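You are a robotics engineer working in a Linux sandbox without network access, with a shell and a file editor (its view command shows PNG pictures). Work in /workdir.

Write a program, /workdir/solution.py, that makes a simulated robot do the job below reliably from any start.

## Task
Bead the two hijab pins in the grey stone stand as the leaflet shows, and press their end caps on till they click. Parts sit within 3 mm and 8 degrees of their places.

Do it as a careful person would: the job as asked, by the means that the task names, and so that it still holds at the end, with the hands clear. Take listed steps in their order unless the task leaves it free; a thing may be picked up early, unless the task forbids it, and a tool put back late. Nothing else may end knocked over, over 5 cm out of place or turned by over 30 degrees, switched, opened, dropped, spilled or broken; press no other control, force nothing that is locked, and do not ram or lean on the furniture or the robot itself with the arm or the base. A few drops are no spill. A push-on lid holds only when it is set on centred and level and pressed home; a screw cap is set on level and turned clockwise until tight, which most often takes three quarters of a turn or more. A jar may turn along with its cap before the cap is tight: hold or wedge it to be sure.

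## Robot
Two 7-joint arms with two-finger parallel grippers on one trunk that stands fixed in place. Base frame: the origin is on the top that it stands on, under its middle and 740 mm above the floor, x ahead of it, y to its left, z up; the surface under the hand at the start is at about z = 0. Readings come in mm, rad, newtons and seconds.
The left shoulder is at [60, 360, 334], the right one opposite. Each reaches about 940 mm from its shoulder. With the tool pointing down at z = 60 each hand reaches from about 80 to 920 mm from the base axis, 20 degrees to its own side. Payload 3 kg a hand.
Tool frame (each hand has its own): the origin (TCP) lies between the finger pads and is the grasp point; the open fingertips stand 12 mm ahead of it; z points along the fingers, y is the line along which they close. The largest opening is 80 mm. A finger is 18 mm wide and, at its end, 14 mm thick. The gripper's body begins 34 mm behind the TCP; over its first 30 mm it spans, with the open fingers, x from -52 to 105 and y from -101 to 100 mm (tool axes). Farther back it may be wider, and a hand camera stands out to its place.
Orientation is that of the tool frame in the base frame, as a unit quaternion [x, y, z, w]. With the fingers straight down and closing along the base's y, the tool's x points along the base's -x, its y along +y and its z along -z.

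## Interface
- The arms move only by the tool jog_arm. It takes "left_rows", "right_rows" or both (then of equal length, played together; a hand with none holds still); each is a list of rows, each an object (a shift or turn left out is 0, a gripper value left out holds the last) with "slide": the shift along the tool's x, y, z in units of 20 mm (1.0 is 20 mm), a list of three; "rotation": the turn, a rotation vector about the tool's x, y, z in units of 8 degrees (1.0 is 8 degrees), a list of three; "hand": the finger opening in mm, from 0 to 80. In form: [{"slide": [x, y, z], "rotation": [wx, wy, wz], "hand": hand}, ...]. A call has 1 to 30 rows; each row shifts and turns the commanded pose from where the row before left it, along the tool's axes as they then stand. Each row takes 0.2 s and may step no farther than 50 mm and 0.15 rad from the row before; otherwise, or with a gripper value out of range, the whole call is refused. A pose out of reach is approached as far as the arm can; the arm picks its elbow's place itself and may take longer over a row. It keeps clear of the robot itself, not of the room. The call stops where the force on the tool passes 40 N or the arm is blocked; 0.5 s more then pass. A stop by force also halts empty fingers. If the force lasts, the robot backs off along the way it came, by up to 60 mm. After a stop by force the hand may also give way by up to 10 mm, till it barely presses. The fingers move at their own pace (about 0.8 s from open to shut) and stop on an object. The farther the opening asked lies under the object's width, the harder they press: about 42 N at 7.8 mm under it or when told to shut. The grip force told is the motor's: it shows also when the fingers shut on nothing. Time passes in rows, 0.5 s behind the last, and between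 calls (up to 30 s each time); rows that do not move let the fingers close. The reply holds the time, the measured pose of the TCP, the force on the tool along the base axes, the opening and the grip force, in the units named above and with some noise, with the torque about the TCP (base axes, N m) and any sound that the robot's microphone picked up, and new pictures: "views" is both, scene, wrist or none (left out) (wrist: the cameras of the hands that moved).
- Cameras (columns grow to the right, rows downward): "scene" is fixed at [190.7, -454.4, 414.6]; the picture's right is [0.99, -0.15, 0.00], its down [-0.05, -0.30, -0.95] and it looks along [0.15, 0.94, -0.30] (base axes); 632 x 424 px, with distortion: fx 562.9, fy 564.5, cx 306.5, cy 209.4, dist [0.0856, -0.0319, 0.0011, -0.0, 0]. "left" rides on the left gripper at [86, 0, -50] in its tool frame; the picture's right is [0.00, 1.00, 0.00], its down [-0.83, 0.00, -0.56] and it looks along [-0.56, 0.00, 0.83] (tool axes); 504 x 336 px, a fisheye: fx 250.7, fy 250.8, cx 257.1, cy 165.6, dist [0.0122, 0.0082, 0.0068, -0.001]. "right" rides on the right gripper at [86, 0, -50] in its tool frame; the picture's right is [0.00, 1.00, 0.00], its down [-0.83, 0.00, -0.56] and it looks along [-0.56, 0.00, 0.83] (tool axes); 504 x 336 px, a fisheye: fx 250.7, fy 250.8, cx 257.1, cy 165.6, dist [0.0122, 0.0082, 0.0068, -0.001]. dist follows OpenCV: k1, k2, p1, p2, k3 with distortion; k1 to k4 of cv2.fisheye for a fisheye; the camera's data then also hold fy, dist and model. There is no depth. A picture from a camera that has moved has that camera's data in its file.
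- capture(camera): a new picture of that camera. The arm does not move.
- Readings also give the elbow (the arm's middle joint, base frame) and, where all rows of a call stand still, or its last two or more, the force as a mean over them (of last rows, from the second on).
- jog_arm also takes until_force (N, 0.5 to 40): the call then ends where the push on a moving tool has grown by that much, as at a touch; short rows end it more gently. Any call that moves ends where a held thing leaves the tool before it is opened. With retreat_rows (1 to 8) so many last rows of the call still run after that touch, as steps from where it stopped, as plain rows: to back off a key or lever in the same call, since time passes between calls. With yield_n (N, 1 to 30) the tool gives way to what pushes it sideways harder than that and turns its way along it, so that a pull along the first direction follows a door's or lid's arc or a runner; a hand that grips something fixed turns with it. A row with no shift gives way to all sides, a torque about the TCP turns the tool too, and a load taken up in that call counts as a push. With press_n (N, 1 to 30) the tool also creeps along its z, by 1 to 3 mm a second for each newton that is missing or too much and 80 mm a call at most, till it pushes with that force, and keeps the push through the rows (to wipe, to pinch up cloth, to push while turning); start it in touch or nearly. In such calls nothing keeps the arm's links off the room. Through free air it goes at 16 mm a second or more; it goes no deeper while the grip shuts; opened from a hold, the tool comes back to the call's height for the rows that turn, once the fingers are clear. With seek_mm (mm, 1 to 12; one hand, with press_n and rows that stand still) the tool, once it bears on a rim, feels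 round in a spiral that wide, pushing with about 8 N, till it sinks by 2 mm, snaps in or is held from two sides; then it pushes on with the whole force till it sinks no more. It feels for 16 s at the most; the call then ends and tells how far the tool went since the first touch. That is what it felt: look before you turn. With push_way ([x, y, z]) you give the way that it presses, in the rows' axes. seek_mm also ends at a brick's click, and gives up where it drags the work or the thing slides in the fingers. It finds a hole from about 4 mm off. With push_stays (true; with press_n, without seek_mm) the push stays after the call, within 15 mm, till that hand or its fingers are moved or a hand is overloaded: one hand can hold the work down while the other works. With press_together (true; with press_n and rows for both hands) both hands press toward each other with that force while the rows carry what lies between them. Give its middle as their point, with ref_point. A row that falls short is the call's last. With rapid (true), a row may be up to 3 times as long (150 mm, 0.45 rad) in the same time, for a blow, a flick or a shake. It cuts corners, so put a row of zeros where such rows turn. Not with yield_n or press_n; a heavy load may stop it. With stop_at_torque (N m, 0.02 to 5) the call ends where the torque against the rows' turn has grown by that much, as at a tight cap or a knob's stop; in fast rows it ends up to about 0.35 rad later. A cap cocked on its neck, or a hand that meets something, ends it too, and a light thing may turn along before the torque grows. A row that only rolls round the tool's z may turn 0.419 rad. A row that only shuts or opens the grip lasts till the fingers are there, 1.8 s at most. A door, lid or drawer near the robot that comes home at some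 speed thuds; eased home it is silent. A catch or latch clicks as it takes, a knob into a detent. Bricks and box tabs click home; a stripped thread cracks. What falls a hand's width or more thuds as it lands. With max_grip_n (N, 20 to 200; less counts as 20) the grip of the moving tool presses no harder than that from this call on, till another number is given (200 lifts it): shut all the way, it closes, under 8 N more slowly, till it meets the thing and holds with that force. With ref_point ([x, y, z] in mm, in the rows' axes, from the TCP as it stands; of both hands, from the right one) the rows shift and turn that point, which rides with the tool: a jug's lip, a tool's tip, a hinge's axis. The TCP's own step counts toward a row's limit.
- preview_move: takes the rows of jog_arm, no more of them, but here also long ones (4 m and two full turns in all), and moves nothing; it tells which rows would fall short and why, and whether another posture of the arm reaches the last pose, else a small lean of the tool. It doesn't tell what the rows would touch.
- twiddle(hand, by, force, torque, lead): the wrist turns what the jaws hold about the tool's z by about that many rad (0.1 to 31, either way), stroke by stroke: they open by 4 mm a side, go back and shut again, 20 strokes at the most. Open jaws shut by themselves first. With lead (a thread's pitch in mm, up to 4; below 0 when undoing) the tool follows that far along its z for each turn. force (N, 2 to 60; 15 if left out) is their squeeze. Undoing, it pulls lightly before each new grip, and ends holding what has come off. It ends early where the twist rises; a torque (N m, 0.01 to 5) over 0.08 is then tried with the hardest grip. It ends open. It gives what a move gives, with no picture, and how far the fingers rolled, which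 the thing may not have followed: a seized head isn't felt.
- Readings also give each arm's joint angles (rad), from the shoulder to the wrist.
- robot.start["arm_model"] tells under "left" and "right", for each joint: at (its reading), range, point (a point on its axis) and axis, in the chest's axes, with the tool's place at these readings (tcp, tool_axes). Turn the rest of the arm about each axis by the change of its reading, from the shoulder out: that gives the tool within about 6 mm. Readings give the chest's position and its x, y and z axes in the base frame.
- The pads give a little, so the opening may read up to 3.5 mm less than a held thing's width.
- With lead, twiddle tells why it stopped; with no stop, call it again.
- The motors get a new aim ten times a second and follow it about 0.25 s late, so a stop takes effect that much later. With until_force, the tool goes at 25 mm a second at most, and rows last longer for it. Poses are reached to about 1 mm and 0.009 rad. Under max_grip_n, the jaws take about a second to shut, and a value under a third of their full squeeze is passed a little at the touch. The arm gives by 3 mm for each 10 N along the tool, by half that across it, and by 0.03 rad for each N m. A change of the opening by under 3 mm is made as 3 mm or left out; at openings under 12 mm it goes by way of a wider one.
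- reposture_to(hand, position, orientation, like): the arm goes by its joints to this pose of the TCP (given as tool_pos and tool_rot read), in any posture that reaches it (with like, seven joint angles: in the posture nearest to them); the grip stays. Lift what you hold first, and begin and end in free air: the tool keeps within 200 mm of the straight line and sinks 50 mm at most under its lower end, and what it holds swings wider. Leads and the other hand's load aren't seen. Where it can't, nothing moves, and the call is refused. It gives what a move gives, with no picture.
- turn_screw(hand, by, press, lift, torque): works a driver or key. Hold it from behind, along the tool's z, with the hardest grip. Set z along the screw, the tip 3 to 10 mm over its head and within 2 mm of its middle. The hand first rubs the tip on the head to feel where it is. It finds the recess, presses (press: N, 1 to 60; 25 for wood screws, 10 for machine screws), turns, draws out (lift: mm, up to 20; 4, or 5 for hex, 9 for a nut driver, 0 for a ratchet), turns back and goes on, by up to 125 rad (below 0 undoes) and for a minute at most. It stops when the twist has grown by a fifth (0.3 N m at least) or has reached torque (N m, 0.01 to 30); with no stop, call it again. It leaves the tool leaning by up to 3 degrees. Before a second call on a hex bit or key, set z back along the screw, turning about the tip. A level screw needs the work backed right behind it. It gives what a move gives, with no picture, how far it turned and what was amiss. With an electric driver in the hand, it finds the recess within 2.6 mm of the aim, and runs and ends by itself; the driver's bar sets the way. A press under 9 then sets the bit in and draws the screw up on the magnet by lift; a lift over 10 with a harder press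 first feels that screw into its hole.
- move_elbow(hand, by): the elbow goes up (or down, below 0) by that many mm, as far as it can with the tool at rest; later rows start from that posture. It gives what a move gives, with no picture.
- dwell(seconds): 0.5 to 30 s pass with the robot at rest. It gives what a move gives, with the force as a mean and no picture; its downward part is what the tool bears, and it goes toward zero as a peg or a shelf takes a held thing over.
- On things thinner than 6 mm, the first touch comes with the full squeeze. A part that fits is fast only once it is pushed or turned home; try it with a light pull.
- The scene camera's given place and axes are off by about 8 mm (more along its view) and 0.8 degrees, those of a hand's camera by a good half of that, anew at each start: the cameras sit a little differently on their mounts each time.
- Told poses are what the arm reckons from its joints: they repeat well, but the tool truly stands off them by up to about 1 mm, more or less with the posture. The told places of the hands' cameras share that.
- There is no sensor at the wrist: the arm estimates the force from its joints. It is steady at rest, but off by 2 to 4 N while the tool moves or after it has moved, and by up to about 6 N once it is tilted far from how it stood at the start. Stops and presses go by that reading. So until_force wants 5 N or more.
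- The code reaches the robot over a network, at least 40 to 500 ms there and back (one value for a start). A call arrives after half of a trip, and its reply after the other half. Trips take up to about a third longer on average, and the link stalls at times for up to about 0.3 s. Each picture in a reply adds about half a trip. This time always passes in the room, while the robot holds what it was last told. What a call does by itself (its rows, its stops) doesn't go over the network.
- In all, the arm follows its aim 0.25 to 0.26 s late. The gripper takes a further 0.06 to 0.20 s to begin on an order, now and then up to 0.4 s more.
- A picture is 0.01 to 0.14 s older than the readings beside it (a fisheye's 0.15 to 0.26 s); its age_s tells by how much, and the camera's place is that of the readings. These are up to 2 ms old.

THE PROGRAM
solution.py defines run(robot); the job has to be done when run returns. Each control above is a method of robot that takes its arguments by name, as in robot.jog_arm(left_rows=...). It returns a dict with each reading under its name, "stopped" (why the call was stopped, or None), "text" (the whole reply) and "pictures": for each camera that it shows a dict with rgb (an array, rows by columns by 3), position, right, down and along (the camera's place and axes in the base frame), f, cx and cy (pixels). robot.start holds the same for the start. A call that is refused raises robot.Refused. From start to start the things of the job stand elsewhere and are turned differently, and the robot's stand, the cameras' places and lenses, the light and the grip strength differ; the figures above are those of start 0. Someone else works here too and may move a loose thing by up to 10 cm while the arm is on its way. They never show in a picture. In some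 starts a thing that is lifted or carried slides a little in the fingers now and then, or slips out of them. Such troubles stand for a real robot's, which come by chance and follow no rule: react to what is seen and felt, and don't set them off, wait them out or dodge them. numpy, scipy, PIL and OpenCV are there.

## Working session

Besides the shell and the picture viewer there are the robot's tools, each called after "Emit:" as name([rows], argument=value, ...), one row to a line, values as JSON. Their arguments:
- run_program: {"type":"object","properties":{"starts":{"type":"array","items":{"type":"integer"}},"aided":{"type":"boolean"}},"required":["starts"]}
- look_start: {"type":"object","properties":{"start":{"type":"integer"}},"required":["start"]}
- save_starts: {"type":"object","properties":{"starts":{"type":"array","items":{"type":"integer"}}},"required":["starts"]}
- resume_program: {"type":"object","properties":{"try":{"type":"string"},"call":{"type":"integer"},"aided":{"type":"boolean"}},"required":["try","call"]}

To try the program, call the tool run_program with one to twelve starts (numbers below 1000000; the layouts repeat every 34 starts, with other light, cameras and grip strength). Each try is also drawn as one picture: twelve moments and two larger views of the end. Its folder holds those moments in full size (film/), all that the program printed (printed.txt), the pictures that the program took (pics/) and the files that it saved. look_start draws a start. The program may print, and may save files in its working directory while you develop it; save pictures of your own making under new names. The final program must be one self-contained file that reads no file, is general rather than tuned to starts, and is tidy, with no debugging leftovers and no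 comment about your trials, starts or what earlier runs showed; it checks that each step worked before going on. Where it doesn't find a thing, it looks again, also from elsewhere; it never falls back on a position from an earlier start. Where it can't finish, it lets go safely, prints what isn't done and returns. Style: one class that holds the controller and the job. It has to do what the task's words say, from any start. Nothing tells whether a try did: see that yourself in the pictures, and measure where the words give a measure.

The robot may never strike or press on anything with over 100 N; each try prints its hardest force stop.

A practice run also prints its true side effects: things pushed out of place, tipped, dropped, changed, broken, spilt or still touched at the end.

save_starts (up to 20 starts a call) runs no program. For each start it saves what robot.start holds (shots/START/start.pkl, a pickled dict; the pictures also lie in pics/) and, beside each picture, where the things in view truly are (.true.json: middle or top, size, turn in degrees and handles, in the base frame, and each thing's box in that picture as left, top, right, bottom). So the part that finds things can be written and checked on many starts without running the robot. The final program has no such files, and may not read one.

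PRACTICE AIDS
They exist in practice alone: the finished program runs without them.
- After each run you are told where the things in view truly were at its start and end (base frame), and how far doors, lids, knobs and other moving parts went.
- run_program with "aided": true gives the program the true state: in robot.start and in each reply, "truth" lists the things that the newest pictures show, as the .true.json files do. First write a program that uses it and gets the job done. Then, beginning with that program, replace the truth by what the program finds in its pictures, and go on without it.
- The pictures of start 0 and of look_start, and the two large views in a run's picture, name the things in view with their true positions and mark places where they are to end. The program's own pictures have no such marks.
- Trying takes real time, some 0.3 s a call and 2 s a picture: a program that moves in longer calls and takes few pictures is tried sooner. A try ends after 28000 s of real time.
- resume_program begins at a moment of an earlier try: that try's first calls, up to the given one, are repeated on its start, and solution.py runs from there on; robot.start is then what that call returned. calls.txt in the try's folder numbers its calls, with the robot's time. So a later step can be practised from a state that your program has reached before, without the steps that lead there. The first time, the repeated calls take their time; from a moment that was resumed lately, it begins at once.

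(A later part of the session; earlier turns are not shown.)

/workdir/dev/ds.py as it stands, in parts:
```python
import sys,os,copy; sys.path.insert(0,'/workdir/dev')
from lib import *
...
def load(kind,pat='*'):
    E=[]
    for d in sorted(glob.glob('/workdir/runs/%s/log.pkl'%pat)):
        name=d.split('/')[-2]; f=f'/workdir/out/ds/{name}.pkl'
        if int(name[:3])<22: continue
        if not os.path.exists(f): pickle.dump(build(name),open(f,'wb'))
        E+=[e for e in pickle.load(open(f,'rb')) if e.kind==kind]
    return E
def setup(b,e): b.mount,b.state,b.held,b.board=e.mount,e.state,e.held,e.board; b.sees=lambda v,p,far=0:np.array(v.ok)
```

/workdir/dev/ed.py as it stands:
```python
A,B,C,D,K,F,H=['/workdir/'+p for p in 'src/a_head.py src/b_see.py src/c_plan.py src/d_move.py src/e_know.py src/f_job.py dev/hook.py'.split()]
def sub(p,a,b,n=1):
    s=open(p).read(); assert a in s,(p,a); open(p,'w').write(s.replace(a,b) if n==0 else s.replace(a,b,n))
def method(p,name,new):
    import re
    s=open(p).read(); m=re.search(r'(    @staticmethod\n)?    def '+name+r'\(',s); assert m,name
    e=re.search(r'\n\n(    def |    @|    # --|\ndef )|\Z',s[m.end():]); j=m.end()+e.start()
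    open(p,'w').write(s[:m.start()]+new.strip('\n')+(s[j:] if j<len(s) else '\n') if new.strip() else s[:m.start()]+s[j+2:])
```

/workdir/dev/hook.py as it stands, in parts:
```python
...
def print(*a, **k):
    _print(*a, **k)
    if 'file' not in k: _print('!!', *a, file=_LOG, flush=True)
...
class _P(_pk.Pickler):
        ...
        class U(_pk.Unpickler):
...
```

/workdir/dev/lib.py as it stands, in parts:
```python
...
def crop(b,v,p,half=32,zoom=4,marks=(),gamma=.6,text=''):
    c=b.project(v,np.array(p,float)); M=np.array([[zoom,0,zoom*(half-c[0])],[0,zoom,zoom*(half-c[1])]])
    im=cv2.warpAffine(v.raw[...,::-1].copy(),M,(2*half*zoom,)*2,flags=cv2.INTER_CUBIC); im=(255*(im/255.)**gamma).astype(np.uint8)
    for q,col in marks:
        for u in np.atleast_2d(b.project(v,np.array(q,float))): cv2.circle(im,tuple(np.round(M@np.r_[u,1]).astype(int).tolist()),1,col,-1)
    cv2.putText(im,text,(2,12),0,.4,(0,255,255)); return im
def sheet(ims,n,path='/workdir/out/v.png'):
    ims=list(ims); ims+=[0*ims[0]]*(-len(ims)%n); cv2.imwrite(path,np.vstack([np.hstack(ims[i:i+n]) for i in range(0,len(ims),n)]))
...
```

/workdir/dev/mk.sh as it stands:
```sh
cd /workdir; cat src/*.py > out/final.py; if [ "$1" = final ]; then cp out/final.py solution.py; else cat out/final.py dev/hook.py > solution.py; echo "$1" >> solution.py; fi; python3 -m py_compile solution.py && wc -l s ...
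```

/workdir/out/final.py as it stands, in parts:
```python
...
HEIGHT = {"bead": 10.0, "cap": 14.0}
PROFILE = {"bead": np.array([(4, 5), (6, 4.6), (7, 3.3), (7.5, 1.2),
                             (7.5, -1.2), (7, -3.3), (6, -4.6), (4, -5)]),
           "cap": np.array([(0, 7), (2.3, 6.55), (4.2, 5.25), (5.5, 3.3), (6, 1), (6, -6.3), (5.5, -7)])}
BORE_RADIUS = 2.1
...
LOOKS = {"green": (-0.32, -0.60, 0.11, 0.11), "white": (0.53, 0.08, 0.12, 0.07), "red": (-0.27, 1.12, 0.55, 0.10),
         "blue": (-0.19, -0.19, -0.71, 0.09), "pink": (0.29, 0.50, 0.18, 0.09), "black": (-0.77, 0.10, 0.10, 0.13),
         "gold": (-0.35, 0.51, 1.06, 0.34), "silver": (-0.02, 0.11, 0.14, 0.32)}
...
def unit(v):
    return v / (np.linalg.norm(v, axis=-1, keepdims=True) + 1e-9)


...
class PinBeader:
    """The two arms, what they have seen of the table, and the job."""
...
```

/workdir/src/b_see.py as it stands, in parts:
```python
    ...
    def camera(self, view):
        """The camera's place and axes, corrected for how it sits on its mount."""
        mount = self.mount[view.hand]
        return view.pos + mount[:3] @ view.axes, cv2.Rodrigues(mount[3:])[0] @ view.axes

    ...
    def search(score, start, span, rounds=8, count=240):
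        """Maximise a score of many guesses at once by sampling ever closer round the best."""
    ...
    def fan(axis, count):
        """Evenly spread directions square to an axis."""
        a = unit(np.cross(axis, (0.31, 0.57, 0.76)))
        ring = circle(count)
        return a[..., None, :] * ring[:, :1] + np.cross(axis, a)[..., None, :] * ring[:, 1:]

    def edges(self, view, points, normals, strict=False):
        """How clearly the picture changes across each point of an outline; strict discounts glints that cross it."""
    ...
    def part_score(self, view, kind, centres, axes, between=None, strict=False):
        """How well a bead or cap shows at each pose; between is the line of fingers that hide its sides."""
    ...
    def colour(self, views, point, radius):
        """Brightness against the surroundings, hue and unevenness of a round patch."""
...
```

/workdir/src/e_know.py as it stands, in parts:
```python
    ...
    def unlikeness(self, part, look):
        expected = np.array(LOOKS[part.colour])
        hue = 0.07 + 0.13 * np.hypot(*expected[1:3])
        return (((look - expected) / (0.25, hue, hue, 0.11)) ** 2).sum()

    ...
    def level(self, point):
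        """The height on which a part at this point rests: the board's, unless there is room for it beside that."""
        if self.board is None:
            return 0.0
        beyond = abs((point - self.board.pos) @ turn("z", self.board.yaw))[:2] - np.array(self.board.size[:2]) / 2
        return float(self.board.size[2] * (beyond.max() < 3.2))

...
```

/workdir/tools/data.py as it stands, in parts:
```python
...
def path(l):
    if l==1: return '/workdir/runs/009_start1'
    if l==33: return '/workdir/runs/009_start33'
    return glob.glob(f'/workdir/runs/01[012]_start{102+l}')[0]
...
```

```bash
cd /workdir; python3 - <<'E'
import re,glob,numpy as np
for d in sorted(glob.glob('runs/026_*')):
    o=[]
    for l in open(d+'/log.txt'):
        m=re.match(r'DROP (\w+) (\w+) (\d+) \[(.*?)\] found (None|\[.*?\]) true (.*)',l)
        if m:
            T=eval(m[6]); sp=np.array(m[4].split(),float); f=None if m[5]=='None' else np.array(m[5][1:-1].split(),float)
            if f is not None and T: T=[min(T,key=lambda t:np.linalg.norm(t[0]-f))]
            o.append(f"{m[1][:3]}{m[3]}:"+(f"{np.linalg.norm(np.array(T[0][0][:2])-sp):.0f}t{T[0][1]}" if T else '?')+('LOST%s'%T if f is None else '' if T and np.linalg.norm(T[0][0]-f)<6 else 'WRONG%s'%f))
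        if l.startswith('skip'): o.append(l.strip())
        if '> survey' in l: o.append('S')
    print(d[-7:],*o)
E
cat > /tmp/a.py <<'E'
import sys; sys.path.insert(0,'dev')
from ds import *
I=[e for e in load('inspect') if e.there and e.t['tilt']>5]
b=PinBeader(SimpleNamespace(start={})); ims=[]
print(len(I))
for k,e in enumerate([e for e in I if e.part.kind=='cap']+[e for e in I if e.part.kind=='bead' and e.part.colour in('black','white')]):
    setup(b,e); ims.append(crop(b,e.views[0],e.true,18,3,text=f"{k} {e.t['tilt']} {e.t['yaw']:.0f}"))
sheet(ims[:45],9)
E
OMP_NUM_THREADS=1 python3 /tmp/a.py
```

```text
_start1 S sil25:5t0 gol130:46t90 whi55:0t0 bla25:37t180 red130:118t90 pin90:98t90WRONG[409.71  34.16   5.  ] whi90:59t90 blu25:39t90 gre55:97t90 skip the fingers did not close rightly on the gold cap sil90:1t0
start15 S skip the fingers did not close rightly on the silver cap gol55:64t90 whi55:6t0 bla90:60t90 red25:29t180 pin130:34t90 whi55:102t90 blu90:38t180 gre90:62t0 skip the fingers did not close rightly on the gold cap sil25:1t0
start16 S sil130:1t0 skip the left arm did not get through whi55:43t180 bla55:65t90 red55:103t90 pin55:12t0 whi55:91t90 blu130:48t180 gre25:15t90 skip the left arm did not get through gol130:5t90 sil90:69t90
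start20 S sil55:41t90 whi90:0t0 bla90:0t0 red55:0t0 skip the fingers did not close rightly on the pink bead whi55:35t90 blu90:32t180 gre55:21t90 gol130:0t0 sil55:47t90
start24 S sil55:?WRONG[574.97 318.52   7.  ] gol90:0t0 whi55:105t90 bla130:0t0 red90:71t90 pin55:34t90 whi25:417t0WRONG[216.22 152.16   5.  ] blu55:0t0 gre25:32t180 gol90:28t90 skip the fingers did not close rightly on the silver cap
start27 S sil25:35t90 gol25:20t90 S S whi130:101t0LOST[([470.0, -19.0, 5.0], 0)] bla55:52t0 red90:127t90 pin55:17t0 whi55:49t0 blu25:497t0LOST[([470.0, -19.0, 5.0], 0), ([278.0, 474.0, 5.0], 180), ([384.0, 30.0, 5.0], 0)] gre90:81t90 skip the fingers did not close rightly on the gold cap skip the fingers did not close rightly on the silver cap
173
```

View /workdir/out/v.png

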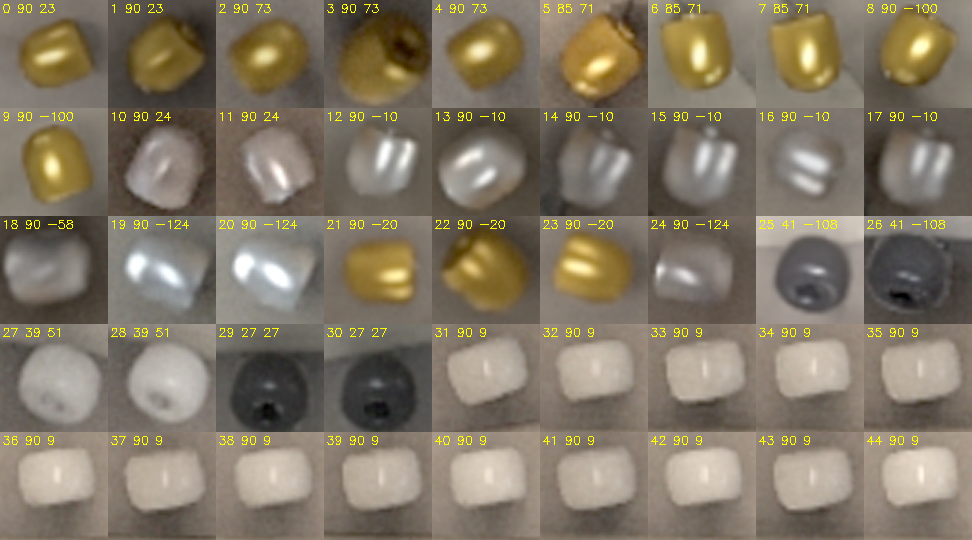

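```bash
cd /workdir; cat > /tmp/a.py <<'E'
import sys; sys.path.insert(0,'dev')
from ds import *
I=[e for e in load('inspect') if e.there and e.t['tilt']>5 and e.part.kind=='cap']
b=PinBeader(SimpleNamespace(start={})); ims=[]
def outl(v,kind,c,ax):
    n=b.fan(unit(c-b.camera(v)[0]),20); al=(n@ax)[:,None]; o=n-al*ax; w=np.linalg.norm(o,axis=1,keepdims=True); W=PROFILE[kind][np.argmax(w*PROFILE[kind][:,0]+al*PROFILE[kind][:,1],-1)]
    return c+W[:,1:]*ax+W[:,:1]*unit(o)
for k in (0,1,3,5,6,9,13,19,21,22):
    e=I[k]; setup(b,e); ax=lambda p:np.c_[np.cos(p[:,3]),np.sin(p[:,3]),0*p[:,3]]
    c,s=b.search(lambda p:sum(b.part_score(v,'cap',p[:,:3],ax(p),None,True) for v in e.views)/2,np.r_[e.true,0],(2,2,2,3.2),10,300)
    v=e.views[0]; a=ax(c[None])[0]
    ims.append(crop(b,v,c[:3],19,5,[(outl(v,'cap',c[:3],a),(0,0,255)),(c[:3]+7*a,(0,255,0))],text=f"{k} {s:.2f} {e.t['size']}"))
sheet(ims,5)
E
OMP_NUM_THREADS=1 python3 /tmp/a.py
```

```text
(no output)
```

View /workdir/out/v.png

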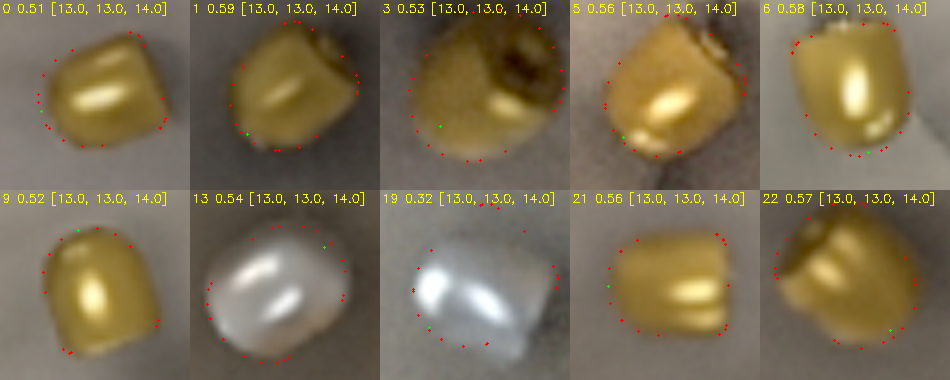

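```bash
cd /workdir; cat > /tmp/a.py <<'E'
import sys; sys.path.insert(0,'dev')
from ds import *
b=PinBeader(SimpleNamespace(start={})); ax=lambda p:np.c_[np.cos(p[:,3]),np.sin(p[:,3]),0*p[:,3]]
for kind,cols in (('cap',('gold',)),('bead',('red','green','blue'))):
  I=[e for e in load('inspect','026*') if e.there and 88<e.t['tilt']<92 and e.part.kind==kind and e.part.colour in cols][:14]
  for it in range(2):
    for e in I:
        setup(b,e); e.c,s=b.search(lambda p:sum(b.part_score(v,kind,p[:,:3],ax(p),None,True) for v in e.views)/2,np.r_[e.true,0],(2,2,1,3.2),9,240)
    # measure the support function: edge offset by angle to the axis
    A=np.radians(np.arange(0,181,15)); D=np.arange(-2,2.01,.1); acc=np.zeros((len(A),len(D)))
    for e in I:
        setup(b,e); a=ax(e.c[None])[0]; c=e.c[:3]
        for v in e.views:
            n=b.fan(unit(c-b.camera(v)[0]),72); al=(n@a)[:,None]; o=n-al*a; w=np.linalg.norm(o,axis=1,keepdims=True); P=PROFILE[kind]
            W=P[np.argmax(w*P[:,0]+al*P[:,1],-1)]; pts=c+W[:,1:]*a+W[:,:1]*unit(o)
            g=b.edges(v,pts+D[:,None,None]*n,n[None]+0*D[:,None,None],True)
            np.add.at(acc,np.round(np.degrees(np.arccos(al[:,0]))/15).astype(int),g.T)
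    off=D[gaussian_filter1d(acc,2,axis=1).argmax(1)]; h=(np.c_[np.sin(A),np.cos(A)]@PROFILE[kind].T).max(1)
    print(kind,len(I),'support',(h+off).round(1),'off',off); break
E
OMP_NUM_THREADS=1 python3 /tmp/a.py
```

```text
cap 10 support [6.8 6.7 6.9 6.7 6.4 6.2 6.4 7.5 8.3 8.8 9.  8.8 7.7] off [-0.2 -0.2  0.1  0.   0.   0.   0.4  0.1  0.   0.   0.2  0.6  0.7]
bead 10 support [4.9 6.2 7.  7.5 7.7 7.2 7.  7.3 7.6 7.5 6.9 6.1 5. ] off [-0.1  0.2  0.   0.   0.  -0.4 -0.5 -0.3 -0.1  0.  -0.1  0.1  0. ]
```

```bash
cd /workdir; cat > /tmp/e.py <<'E'
import sys; sys.path.insert(0,'/workdir/dev')
from ed import *
sub(A,'''np.array([(4, 5), (6, 4.6), (7, 3.3), (7.5, 1.2),
                             (7.5, -1.2), (7, -3.3), (6, -4.6), (4, -5)]),''','''np.array([(4.4, 5), (6, 4.6), (6.9, 3.2), (7.2, 1),
                             (7.2, -1), (6.9, -3.2), (6, -4.6), (4.4, -5)]),''')
sub(A,'(6, 1), (6, -6.3), (5.5, -7)])}','(6, 1), (6.3, -3), (6.2, -6.3), (5.2, -7.2)])}')
E
python3 /tmp/e.py; sh dev/mk.sh; cat > /tmp/a.py <<'E'
import sys; sys.path.insert(0,'dev')
from ds import *
b=PinBeader(SimpleNamespace(start={}))
I=[e for e in load('inspect') if not(e.run=='025_start33' and e.call>230)][int(sys.argv[1])::2]; out=[]
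for e in I:
    setup(b,e); k=e.part.kind; V=[v for v in e.views if v.ok] or e.views
    def fit(lean,start,span,rounds=7):
        ax=lambda p:np.c_[np.sin(lean)*np.cos(p[:,3]),np.sin(lean)*np.sin(p[:,3]),np.full(len(p),np.cos(lean))]
        return b.search(lambda p:sum(b.part_score(v,k,p[:,:3],ax(p),None,True) for v in V)/len(V),start,span,rounds,200)
    c0=np.r_[e.part.pos[:2],b.level(e.part.pos)+6.5,0]+(1.5,-1.5,0,0)
    up=fit(0,c0,(6,6,2,0)); ly=fit(np.pi/2,up[0],(2.5,2.5,2,3.2)); pr=fit(.6,up[0],(2,2,2,3.2))
    best=max((up,ly,pr),key=lambda f:f[1])
    out.append((e.run,e.call,k,e.part.colour,e.there,e.t['tilt'],e.true,up,ly,pr,b.colour(V,best[0][:3],4.6),e.t['name']))
pickle.dump(out,open(f'out/i{sys.argv[1]}.pkl','wb'))
E
export OMP_NUM_THREADS=1; python3 /tmp/a.py 0 & python3 /tmp/a.py 1; wait; cat > /tmp/b.py <<'E'
import sys; sys.path.insert(0,'dev')
from ds import *
b=PinBeader(SimpleNamespace(start={}))
O=pickle.load(open('out/i0.pkl','rb'))+pickle.load(open('out/i1.pkl','rb'))
P=lambda x:np.percentile(x,[0,5,50,95,100]) if len(x) else ''
for k in ('bead','cap'):
  for nm,f in (('up',lambda t:t<5 or t>175),('ly',lambda t:80<t<100),('pr',lambda t:15<t<60)):
    S=[o for o in O if o[2]==k and o[4] and f(o[5])]
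    print(k,nm,len(S),'best',P([max(o[7][1],o[8][1],o[9][1]) for o in S]),'ly-up',P([o[8][1]-o[7][1] for o in S]),'pr-up',P([o[9][1]-o[7][1] for o in S]),'ly-pr',P([o[8][1]-o[9][1] for o in S]))
print('absent',sorted(round(max(o[7][1],o[8][1],o[9][1]),2) for o in O if not o[4]))
for c in LOOKS:
    S=[o for o in O if o[3]==c and o[4]]; L=np.array([o[10] for o in S]); U=np.array([[b.unlikeness(SimpleNamespace(colour=q),o[10]) for q in LOOKS] for o in S]); i=list(LOOKS).index(c)
    m=U[:,i]-np.delete(U,i,1).min(1)
    print(c,len(S),np.median(L,0),L.std(0),'own',np.sort(U[:,i])[-3:],'margin',np.sort(m)[-4:])
E
python3 /tmp/b.py
```

```text
1516 solution.py
bead up 217 best [0.39 0.64 0.85 0.96 1.02] ly-up [-0.54 -0.5  -0.42 -0.25 -0.12] pr-up [-0.36 -0.33 -0.29 -0.14 -0.07] ly-pr [-0.2  -0.19 -0.13 -0.04  0.02]
bead ly 38 best [0.27 0.29 0.49 0.58 0.63] ly-up [-0.01  0.02  0.13  0.23  0.26] pr-up [-0.1  -0.07  0.02  0.09  0.11] ly-pr [-0.04 -0.    0.11  0.2   0.27]
bead pr 10 best [0.33 0.44 0.66 0.78 0.79] ly-up [-0.28 -0.27 -0.14 -0.01  0.01] pr-up [0.03 0.04 0.06 0.16 0.19] ly-pr [-0.34 -0.34 -0.23 -0.1  -0.08]
cap up 79 best [0.23 0.27 0.5  0.66 0.67] ly-up [-0.28 -0.27 -0.09  0.02  0.06] pr-up [-0.15 -0.13 -0.04  0.05  0.11] ly-pr [-0.2  -0.18 -0.05  0.02  0.06]
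cap ly 25 best [0.32 0.32 0.55 0.59 0.62] ly-up [-0.01  0.02  0.11  0.2   0.21] pr-up [0.01 0.03 0.08 0.17 0.24] ly-pr [-0.05 -0.04  0.    0.06  0.07]
cap pr 0 best  ly-up  pr-up  ly-pr 
absent [0.01, 0.05, 0.05, 0.05, 0.09, 0.09, 0.12, 0.38]
green 38 [-0.2  -0.64  0.09  0.18] [0.14 0.12 0.03 0.05] own [4.68 6.89 6.93] margin [-23.69 -23.62 -23.59 -23.56]
white 79 [0.61 0.1  0.15 0.11] [0.16 0.02 0.03 0.09] own [ 8.58  8.98 30.89] margin [ 7.17  7.5   8.62 21.96]
red 34 [-0.14  1.25  0.61  0.19] [0.15 0.17 0.09 0.07] own [ 6.06  8.5  12.6 ] margin [-11.32 -10.18  -9.99   7.96]
blue 34 [-0.04 -0.21 -0.76  0.17] [0.15 0.04 0.1  0.05] own [4.09 6.92 9.9 ] margin [-33.46 -33.2  -33.04 -32.54]
pink 40 [0.41 0.56 0.19 0.12] [0.09 0.11 0.04 0.05] own [ 3.04 10.27 10.44] margin [-11.33 -10.94   9.18  10.29]
black 40 [-0.63  0.08  0.05  0.26] [0.25 0.04 0.04 0.08] own [ 8.66 11.77 16.97] margin [-0.58 -0.47  0.42  0.87]
gold 51 [-0.14  0.56  1.22  0.22] [0.23 0.05 0.11 0.11] own [11.7  13.44 15.49] margin [-7.7  -7.39 -6.58 -0.76]
silver 53 [0.29 0.1  0.12 0.23] [0.27 0.02 0.03 0.1 ] own [12.11 15.8  16.58] margin [ 9.18  9.32 10.77 13.06]
```

```bash
cd /workdir; wc -l src/*; cat src/a_head.py
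```

```text
  148 src/a_head.py
  326 src/b_see.py
  191 src/c_plan.py
  183 src/d_move.py
  227 src/e_know.py
  348 src/f_job.py
 1423 total
"""Bead two hijab pins in the stone stand and press their end caps on.

Lengths are in mm and in the base frame. A hand's stance is a heading (the bearing
from the fingers to its camera) and a tilt (camera side raised), both in degrees.
"""
from itertools import product
from types import SimpleNamespace

import cv2
import numpy as np
from scipy.ndimage import gaussian_filter1d, maximum_filter
from scipy.optimize import least_squares, linear_sum_assignment
from scipy.spatial.distance import cdist
from scipy.spatial.transform import Rotation

# The leaflet's steps: both pins, the beads layer by layer, both caps.
STEPS = [("pin", "gold", "gold"), ("pin", "silver", "silver"),
         ("bead", "green", "gold"), ("bead", "blue", "silver"),
         ("bead", "white", "gold"), ("bead", "pink", "silver"),
         ("bead", "red", "gold"), ("bead", "black", "silver"),
         ("bead", "white", "gold"),
         ("cap", "gold", "gold"), ("cap", "silver", "silver")]

# Sizes. A profile lists (radius, height) about a part's middle.
PIN_LENGTH = {"gold": 104.0, "silver": 94.0}
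PIN_BELOW_COLLAR, COLLAR_HEIGHT, PIN_RADIUS = 47.0, 9.0, 1.4
HEIGHT = {"bead": 10.0, "cap": 14.0}
PROFILE = {"bead": np.array([(4.4, 5), (6, 4.6), (6.9, 3.2), (7.2, 1),
                             (7.2, -1), (6.9, -3.2), (6, -4.6), (4.4, -5)]),
           "cap": np.array([(0, 7), (2.3, 6.55), (4.2, 5.25), (5.5, 3.3), (6, 1), (6.3, -3), (6.2, -6.3), (5.2, -7.2)])}
BORE_RADIUS = 2.1
GRIP = {"pin": (1.0, 4.3), "bead": (11.5, 16.5), "cap": (8.5, 13.0)}
STAND = dict(size=(110, 55, 52), pitch=56, ring=11, hue=(0.04, 0.01))
BLOCK = dict(size=(100, 60, 50), pitch=48, ring=10, hue=(0.36, 0.56))
BOARD = dict(size=(220, 115, 5), ring=0)
ROLL_RADIUS, ROLL_HEIGHT, ROLL_PITCH = 24.0, 92.0, 80.0
LEAFLET_WIDTH, LEAFLET_DEPTH, LEAFLET_SLOPE = 420.0, 193.0, 65.0
WALL_GAP = 19.0

# Colours are brightness, red minus green and yellow minus blue; a hue is the last two over the first.
OPPONENT = np.array([[1 / 3, 1 / 3, 1 / 3], [1.2, -1.2, 0], [0.6, 0.6, -1.2]])
TABLE_RGB, TABLE_HUE = (1.15, 1.0, 0.87), (0.18, 0.24)
# How each part looks: log brightness against its surroundings, hue, unevenness.
LOOKS = {"green": (-0.32, -0.60, 0.11, 0.11), "white": (0.53, 0.08, 0.12, 0.07), "red": (-0.27, 1.12, 0.55, 0.10),
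         "blue": (-0.19, -0.19, -0.71, 0.09), "pink": (0.29, 0.50, 0.18, 0.09), "black": (-0.77, 0.10, 0.10, 0.13),
         "gold": (-0.35, 0.51, 1.06, 0.34), "silver": (-0.02, 0.11, 0.14, 0.32)}

# The arms. The left one mirrors the right one. Links and hand are spheres (x, y, z, radius).
HANDS = ("left", "right")
SHOULDER = {"left": np.array([60, 360, 334.0]), "right": np.array([60, -360, 334.0])}
SIGN = {"left": np.array([-1, 1, -1, 1, -1, 1, -1]), "right": np.ones(7)}
LOW = np.array([-2.862, -1.728, -2.862, 0.105, -2.862, -0.576, -3.648])
HIGH = np.array([2.862, 1.728, 2.862, 3.037, 2.862, 3.124, 2.077])
UPPER_ARM, FOREARM, WRIST = np.array([82.5, 0, 316]), np.array([-82.5, 0, 384]), np.array([-88, 0, 207.0])
LINKS = [
    np.r_[np.linspace((0, 0, -334, 76), (0, 0, -190, 58), 5), np.linspace((0, 0, -150, 57), (0, 0, -40, 57), 3),
          [(-50, 0, -300, 80), (-80, 0, -300, 70)]],
    np.r_[np.linspace((0, -72, 0, 58), (0, 72, 0, 58), 4), [(0, -35, -60, 57)]],
    np.r_[np.linspace((0, 0, 80, 60), (0, 0, 230, 58), 4), [(40, 25, 275, 58)],
          np.linspace((82.5, -55, 316, 57), (82.5, 55, 316, 57), 3)],
    np.r_[[(-40, -25, 45, 58)], np.linspace((-82.5, 0, 100, 58), (-82.5, 0, 170, 58), 3)],
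    np.r_[np.linspace((0, 35, -175, 45), (0, 78, -110, 32), 3), [(0, 88, -65, 32), (0, 88, -30, 38)],
          np.linspace((0, -5, 0, 48), (0, 82, 0, 48), 4)],
    np.r_[[(-45, 0, 0, 46)], np.linspace((-88, 0, -40, 44), (-88, 0, 65, 46), 4)]]
PALM = np.array(
    [(0, y, z, 25) for y in np.linspace(-79, 79, 7) for z in (-58, -88)]
    + [(x, y, -38, 5) for x in (-18, 18) for y in np.linspace(-97, 97, 11)]
    + [(-48, y, z, 5) for y in (-15, 15) for z in (-48, -82)]
    + [(x, y, z, 0) for x, z in ((106, -41), (116, -58), (116, -86)) for y in (-16, 16)]
    + [(-32, 0, -63, 21), (40, 0, -72, 20), (68, 0, -68, 20), (91, 0, -69, 23), (0, 0, -130, 47), (0, 0, -162, 47)]
    + [(0, y, -138, 26) for y in (-72, -45, 45, 72)])
FINGER = np.array([(x, y, 12, 0) for x in (-9, 9) for y in (0, 7, 14)]
                  + [(x, 7, z, 7) for x in (-3, 3) for z in (4, -4)] + [(0, 14, -14, 13), (0, 15, -27, 14)])
# The robot will not bring an arm into these spheres round its mast and its two bases.
KEEP_OUT = np.array([(-45, 0, z, 92 if z < 150 else 72) for z in range(0, 800, 50)]
                    + [(60, y, z, 101 if z < 150 else 75) for y in (-360, 360) for z in (60, 85, 115, 140, 200, 240, 280)])
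PARK = {"left": ((330, 385, 520), 185, 20), "right": ((330, -170, 360), 215, 25)}
# Where the hands look over the table from: (x, y, z) and heading, the cameras facing down.
LOOKOUTS = {"left": [((290, 400, 240), 195), ((440, 410, 230), 215), ((550, 370, 240), 165),
                     ((540, 170, 240), 190), ((390, 190, 230), 135), ((230, 170, 230), 150)],
            "right": [((300, 40, 230), 215), ((470, 30, 230), 265), ((450, 220, 230), 200), ((260, 230, 230), 255)]}
# The offsets, ahead and sideways, at which a hole is felt for.
SPIRAL = np.array([(0, 0), (1, 0), (-1, 0), (0, 1), (0, -1), (0.9, 0.9), (-0.9, -0.9), (0.9, -0.9), (-0.9, 0.9),
                   (2, 0), (-2, 0), (0, 0), (1.9, 0.9), (-1.9, -0.9), (1.9, -0.9), (-1.9, 0.9), (3, 0), (-3, 0)])
ESCAPES = np.array([(0, 0, 190), (110, 0, 110), (0, -110, 110.0)])
CAMERA_POS, CAMERA_AXIS = np.array([86, 0, -50.0]), np.array([-0.56, 0, 0.83])
OPEN = 24.0
UP = np.array([0, 0, 1.0])


def unit(v):
    return v / (np.linalg.norm(v, axis=-1, keepdims=True) + 1e-9)


def flat(v):
    return v * np.array([1, 1, 0])


def circle(n):
    angle = np.arange(n) * 2 * np.pi / n
    return np.stack([np.cos(angle), np.sin(angle)], -1)


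def turn(axis, angle):
    """Rotation matrices about y or z, for any array of angles in rad."""
    i, j = (2, 0) if axis == "y" else (0, 1)
    out = np.tile(np.eye(3), np.shape(angle) + (1, 1))
    out[..., i, i] = out[..., j, j] = np.cos(angle)
    out[..., j, i], out[..., i, j] = np.sin(angle), -np.sin(angle)
    return out


def stance(heading, tilt):
    return turn("z", np.radians(heading + 180)) @ turn("y", np.radians(tilt)) @ np.diag([-1.0, 1, -1])


def solid(centre, half, rot=np.eye(3), radius=0.0, weight=1.0):
    """A box whose upright edges are rounded outward by radius; weight scales distances to it."""
    return np.r_[centre, half, np.ravel(rot), radius, weight]


TABLE = solid((400, 0, -50), (2000, 2000, 50), weight=12)


class Setback(RuntimeError):
    """A step did not work out and has to be tried afresh."""


class Refusal(Setback):
    """The robot would not make a move."""


class PinBeader:
    """The two arms, what they have seen of the table, and the job."""

    def __init__(self, robot):
        self.robot, self.state = robot, robot.start
        self.mount = {hand: np.zeros(6) for hand in HANDS}
        self.gain = {hand: np.ones(3) for hand in HANDS}
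        self.marks, self.barred, self.tuned = [], [], set()
        self.room = [TABLE, solid((500, 0, 0), (350, 2000, 130)), solid((0, 1045, 0), (2000, 500, 2000))]
        self.stand = self.block = self.board = self.held = None
        self.surveys, self.clicked = 0, False
        self.parts = [SimpleNamespace(name=f"{colour} {kind}", kind=kind, colour=colour, metal=metal, pos=None,
                                      axis=UP, last_seen=None, views=[], box="block" if kind == "pin" else None, done=False)
                      for kind, colour, metal in STEPS]
        self.pins = {part.metal: part for part in self.parts if part.kind == "pin"}
```

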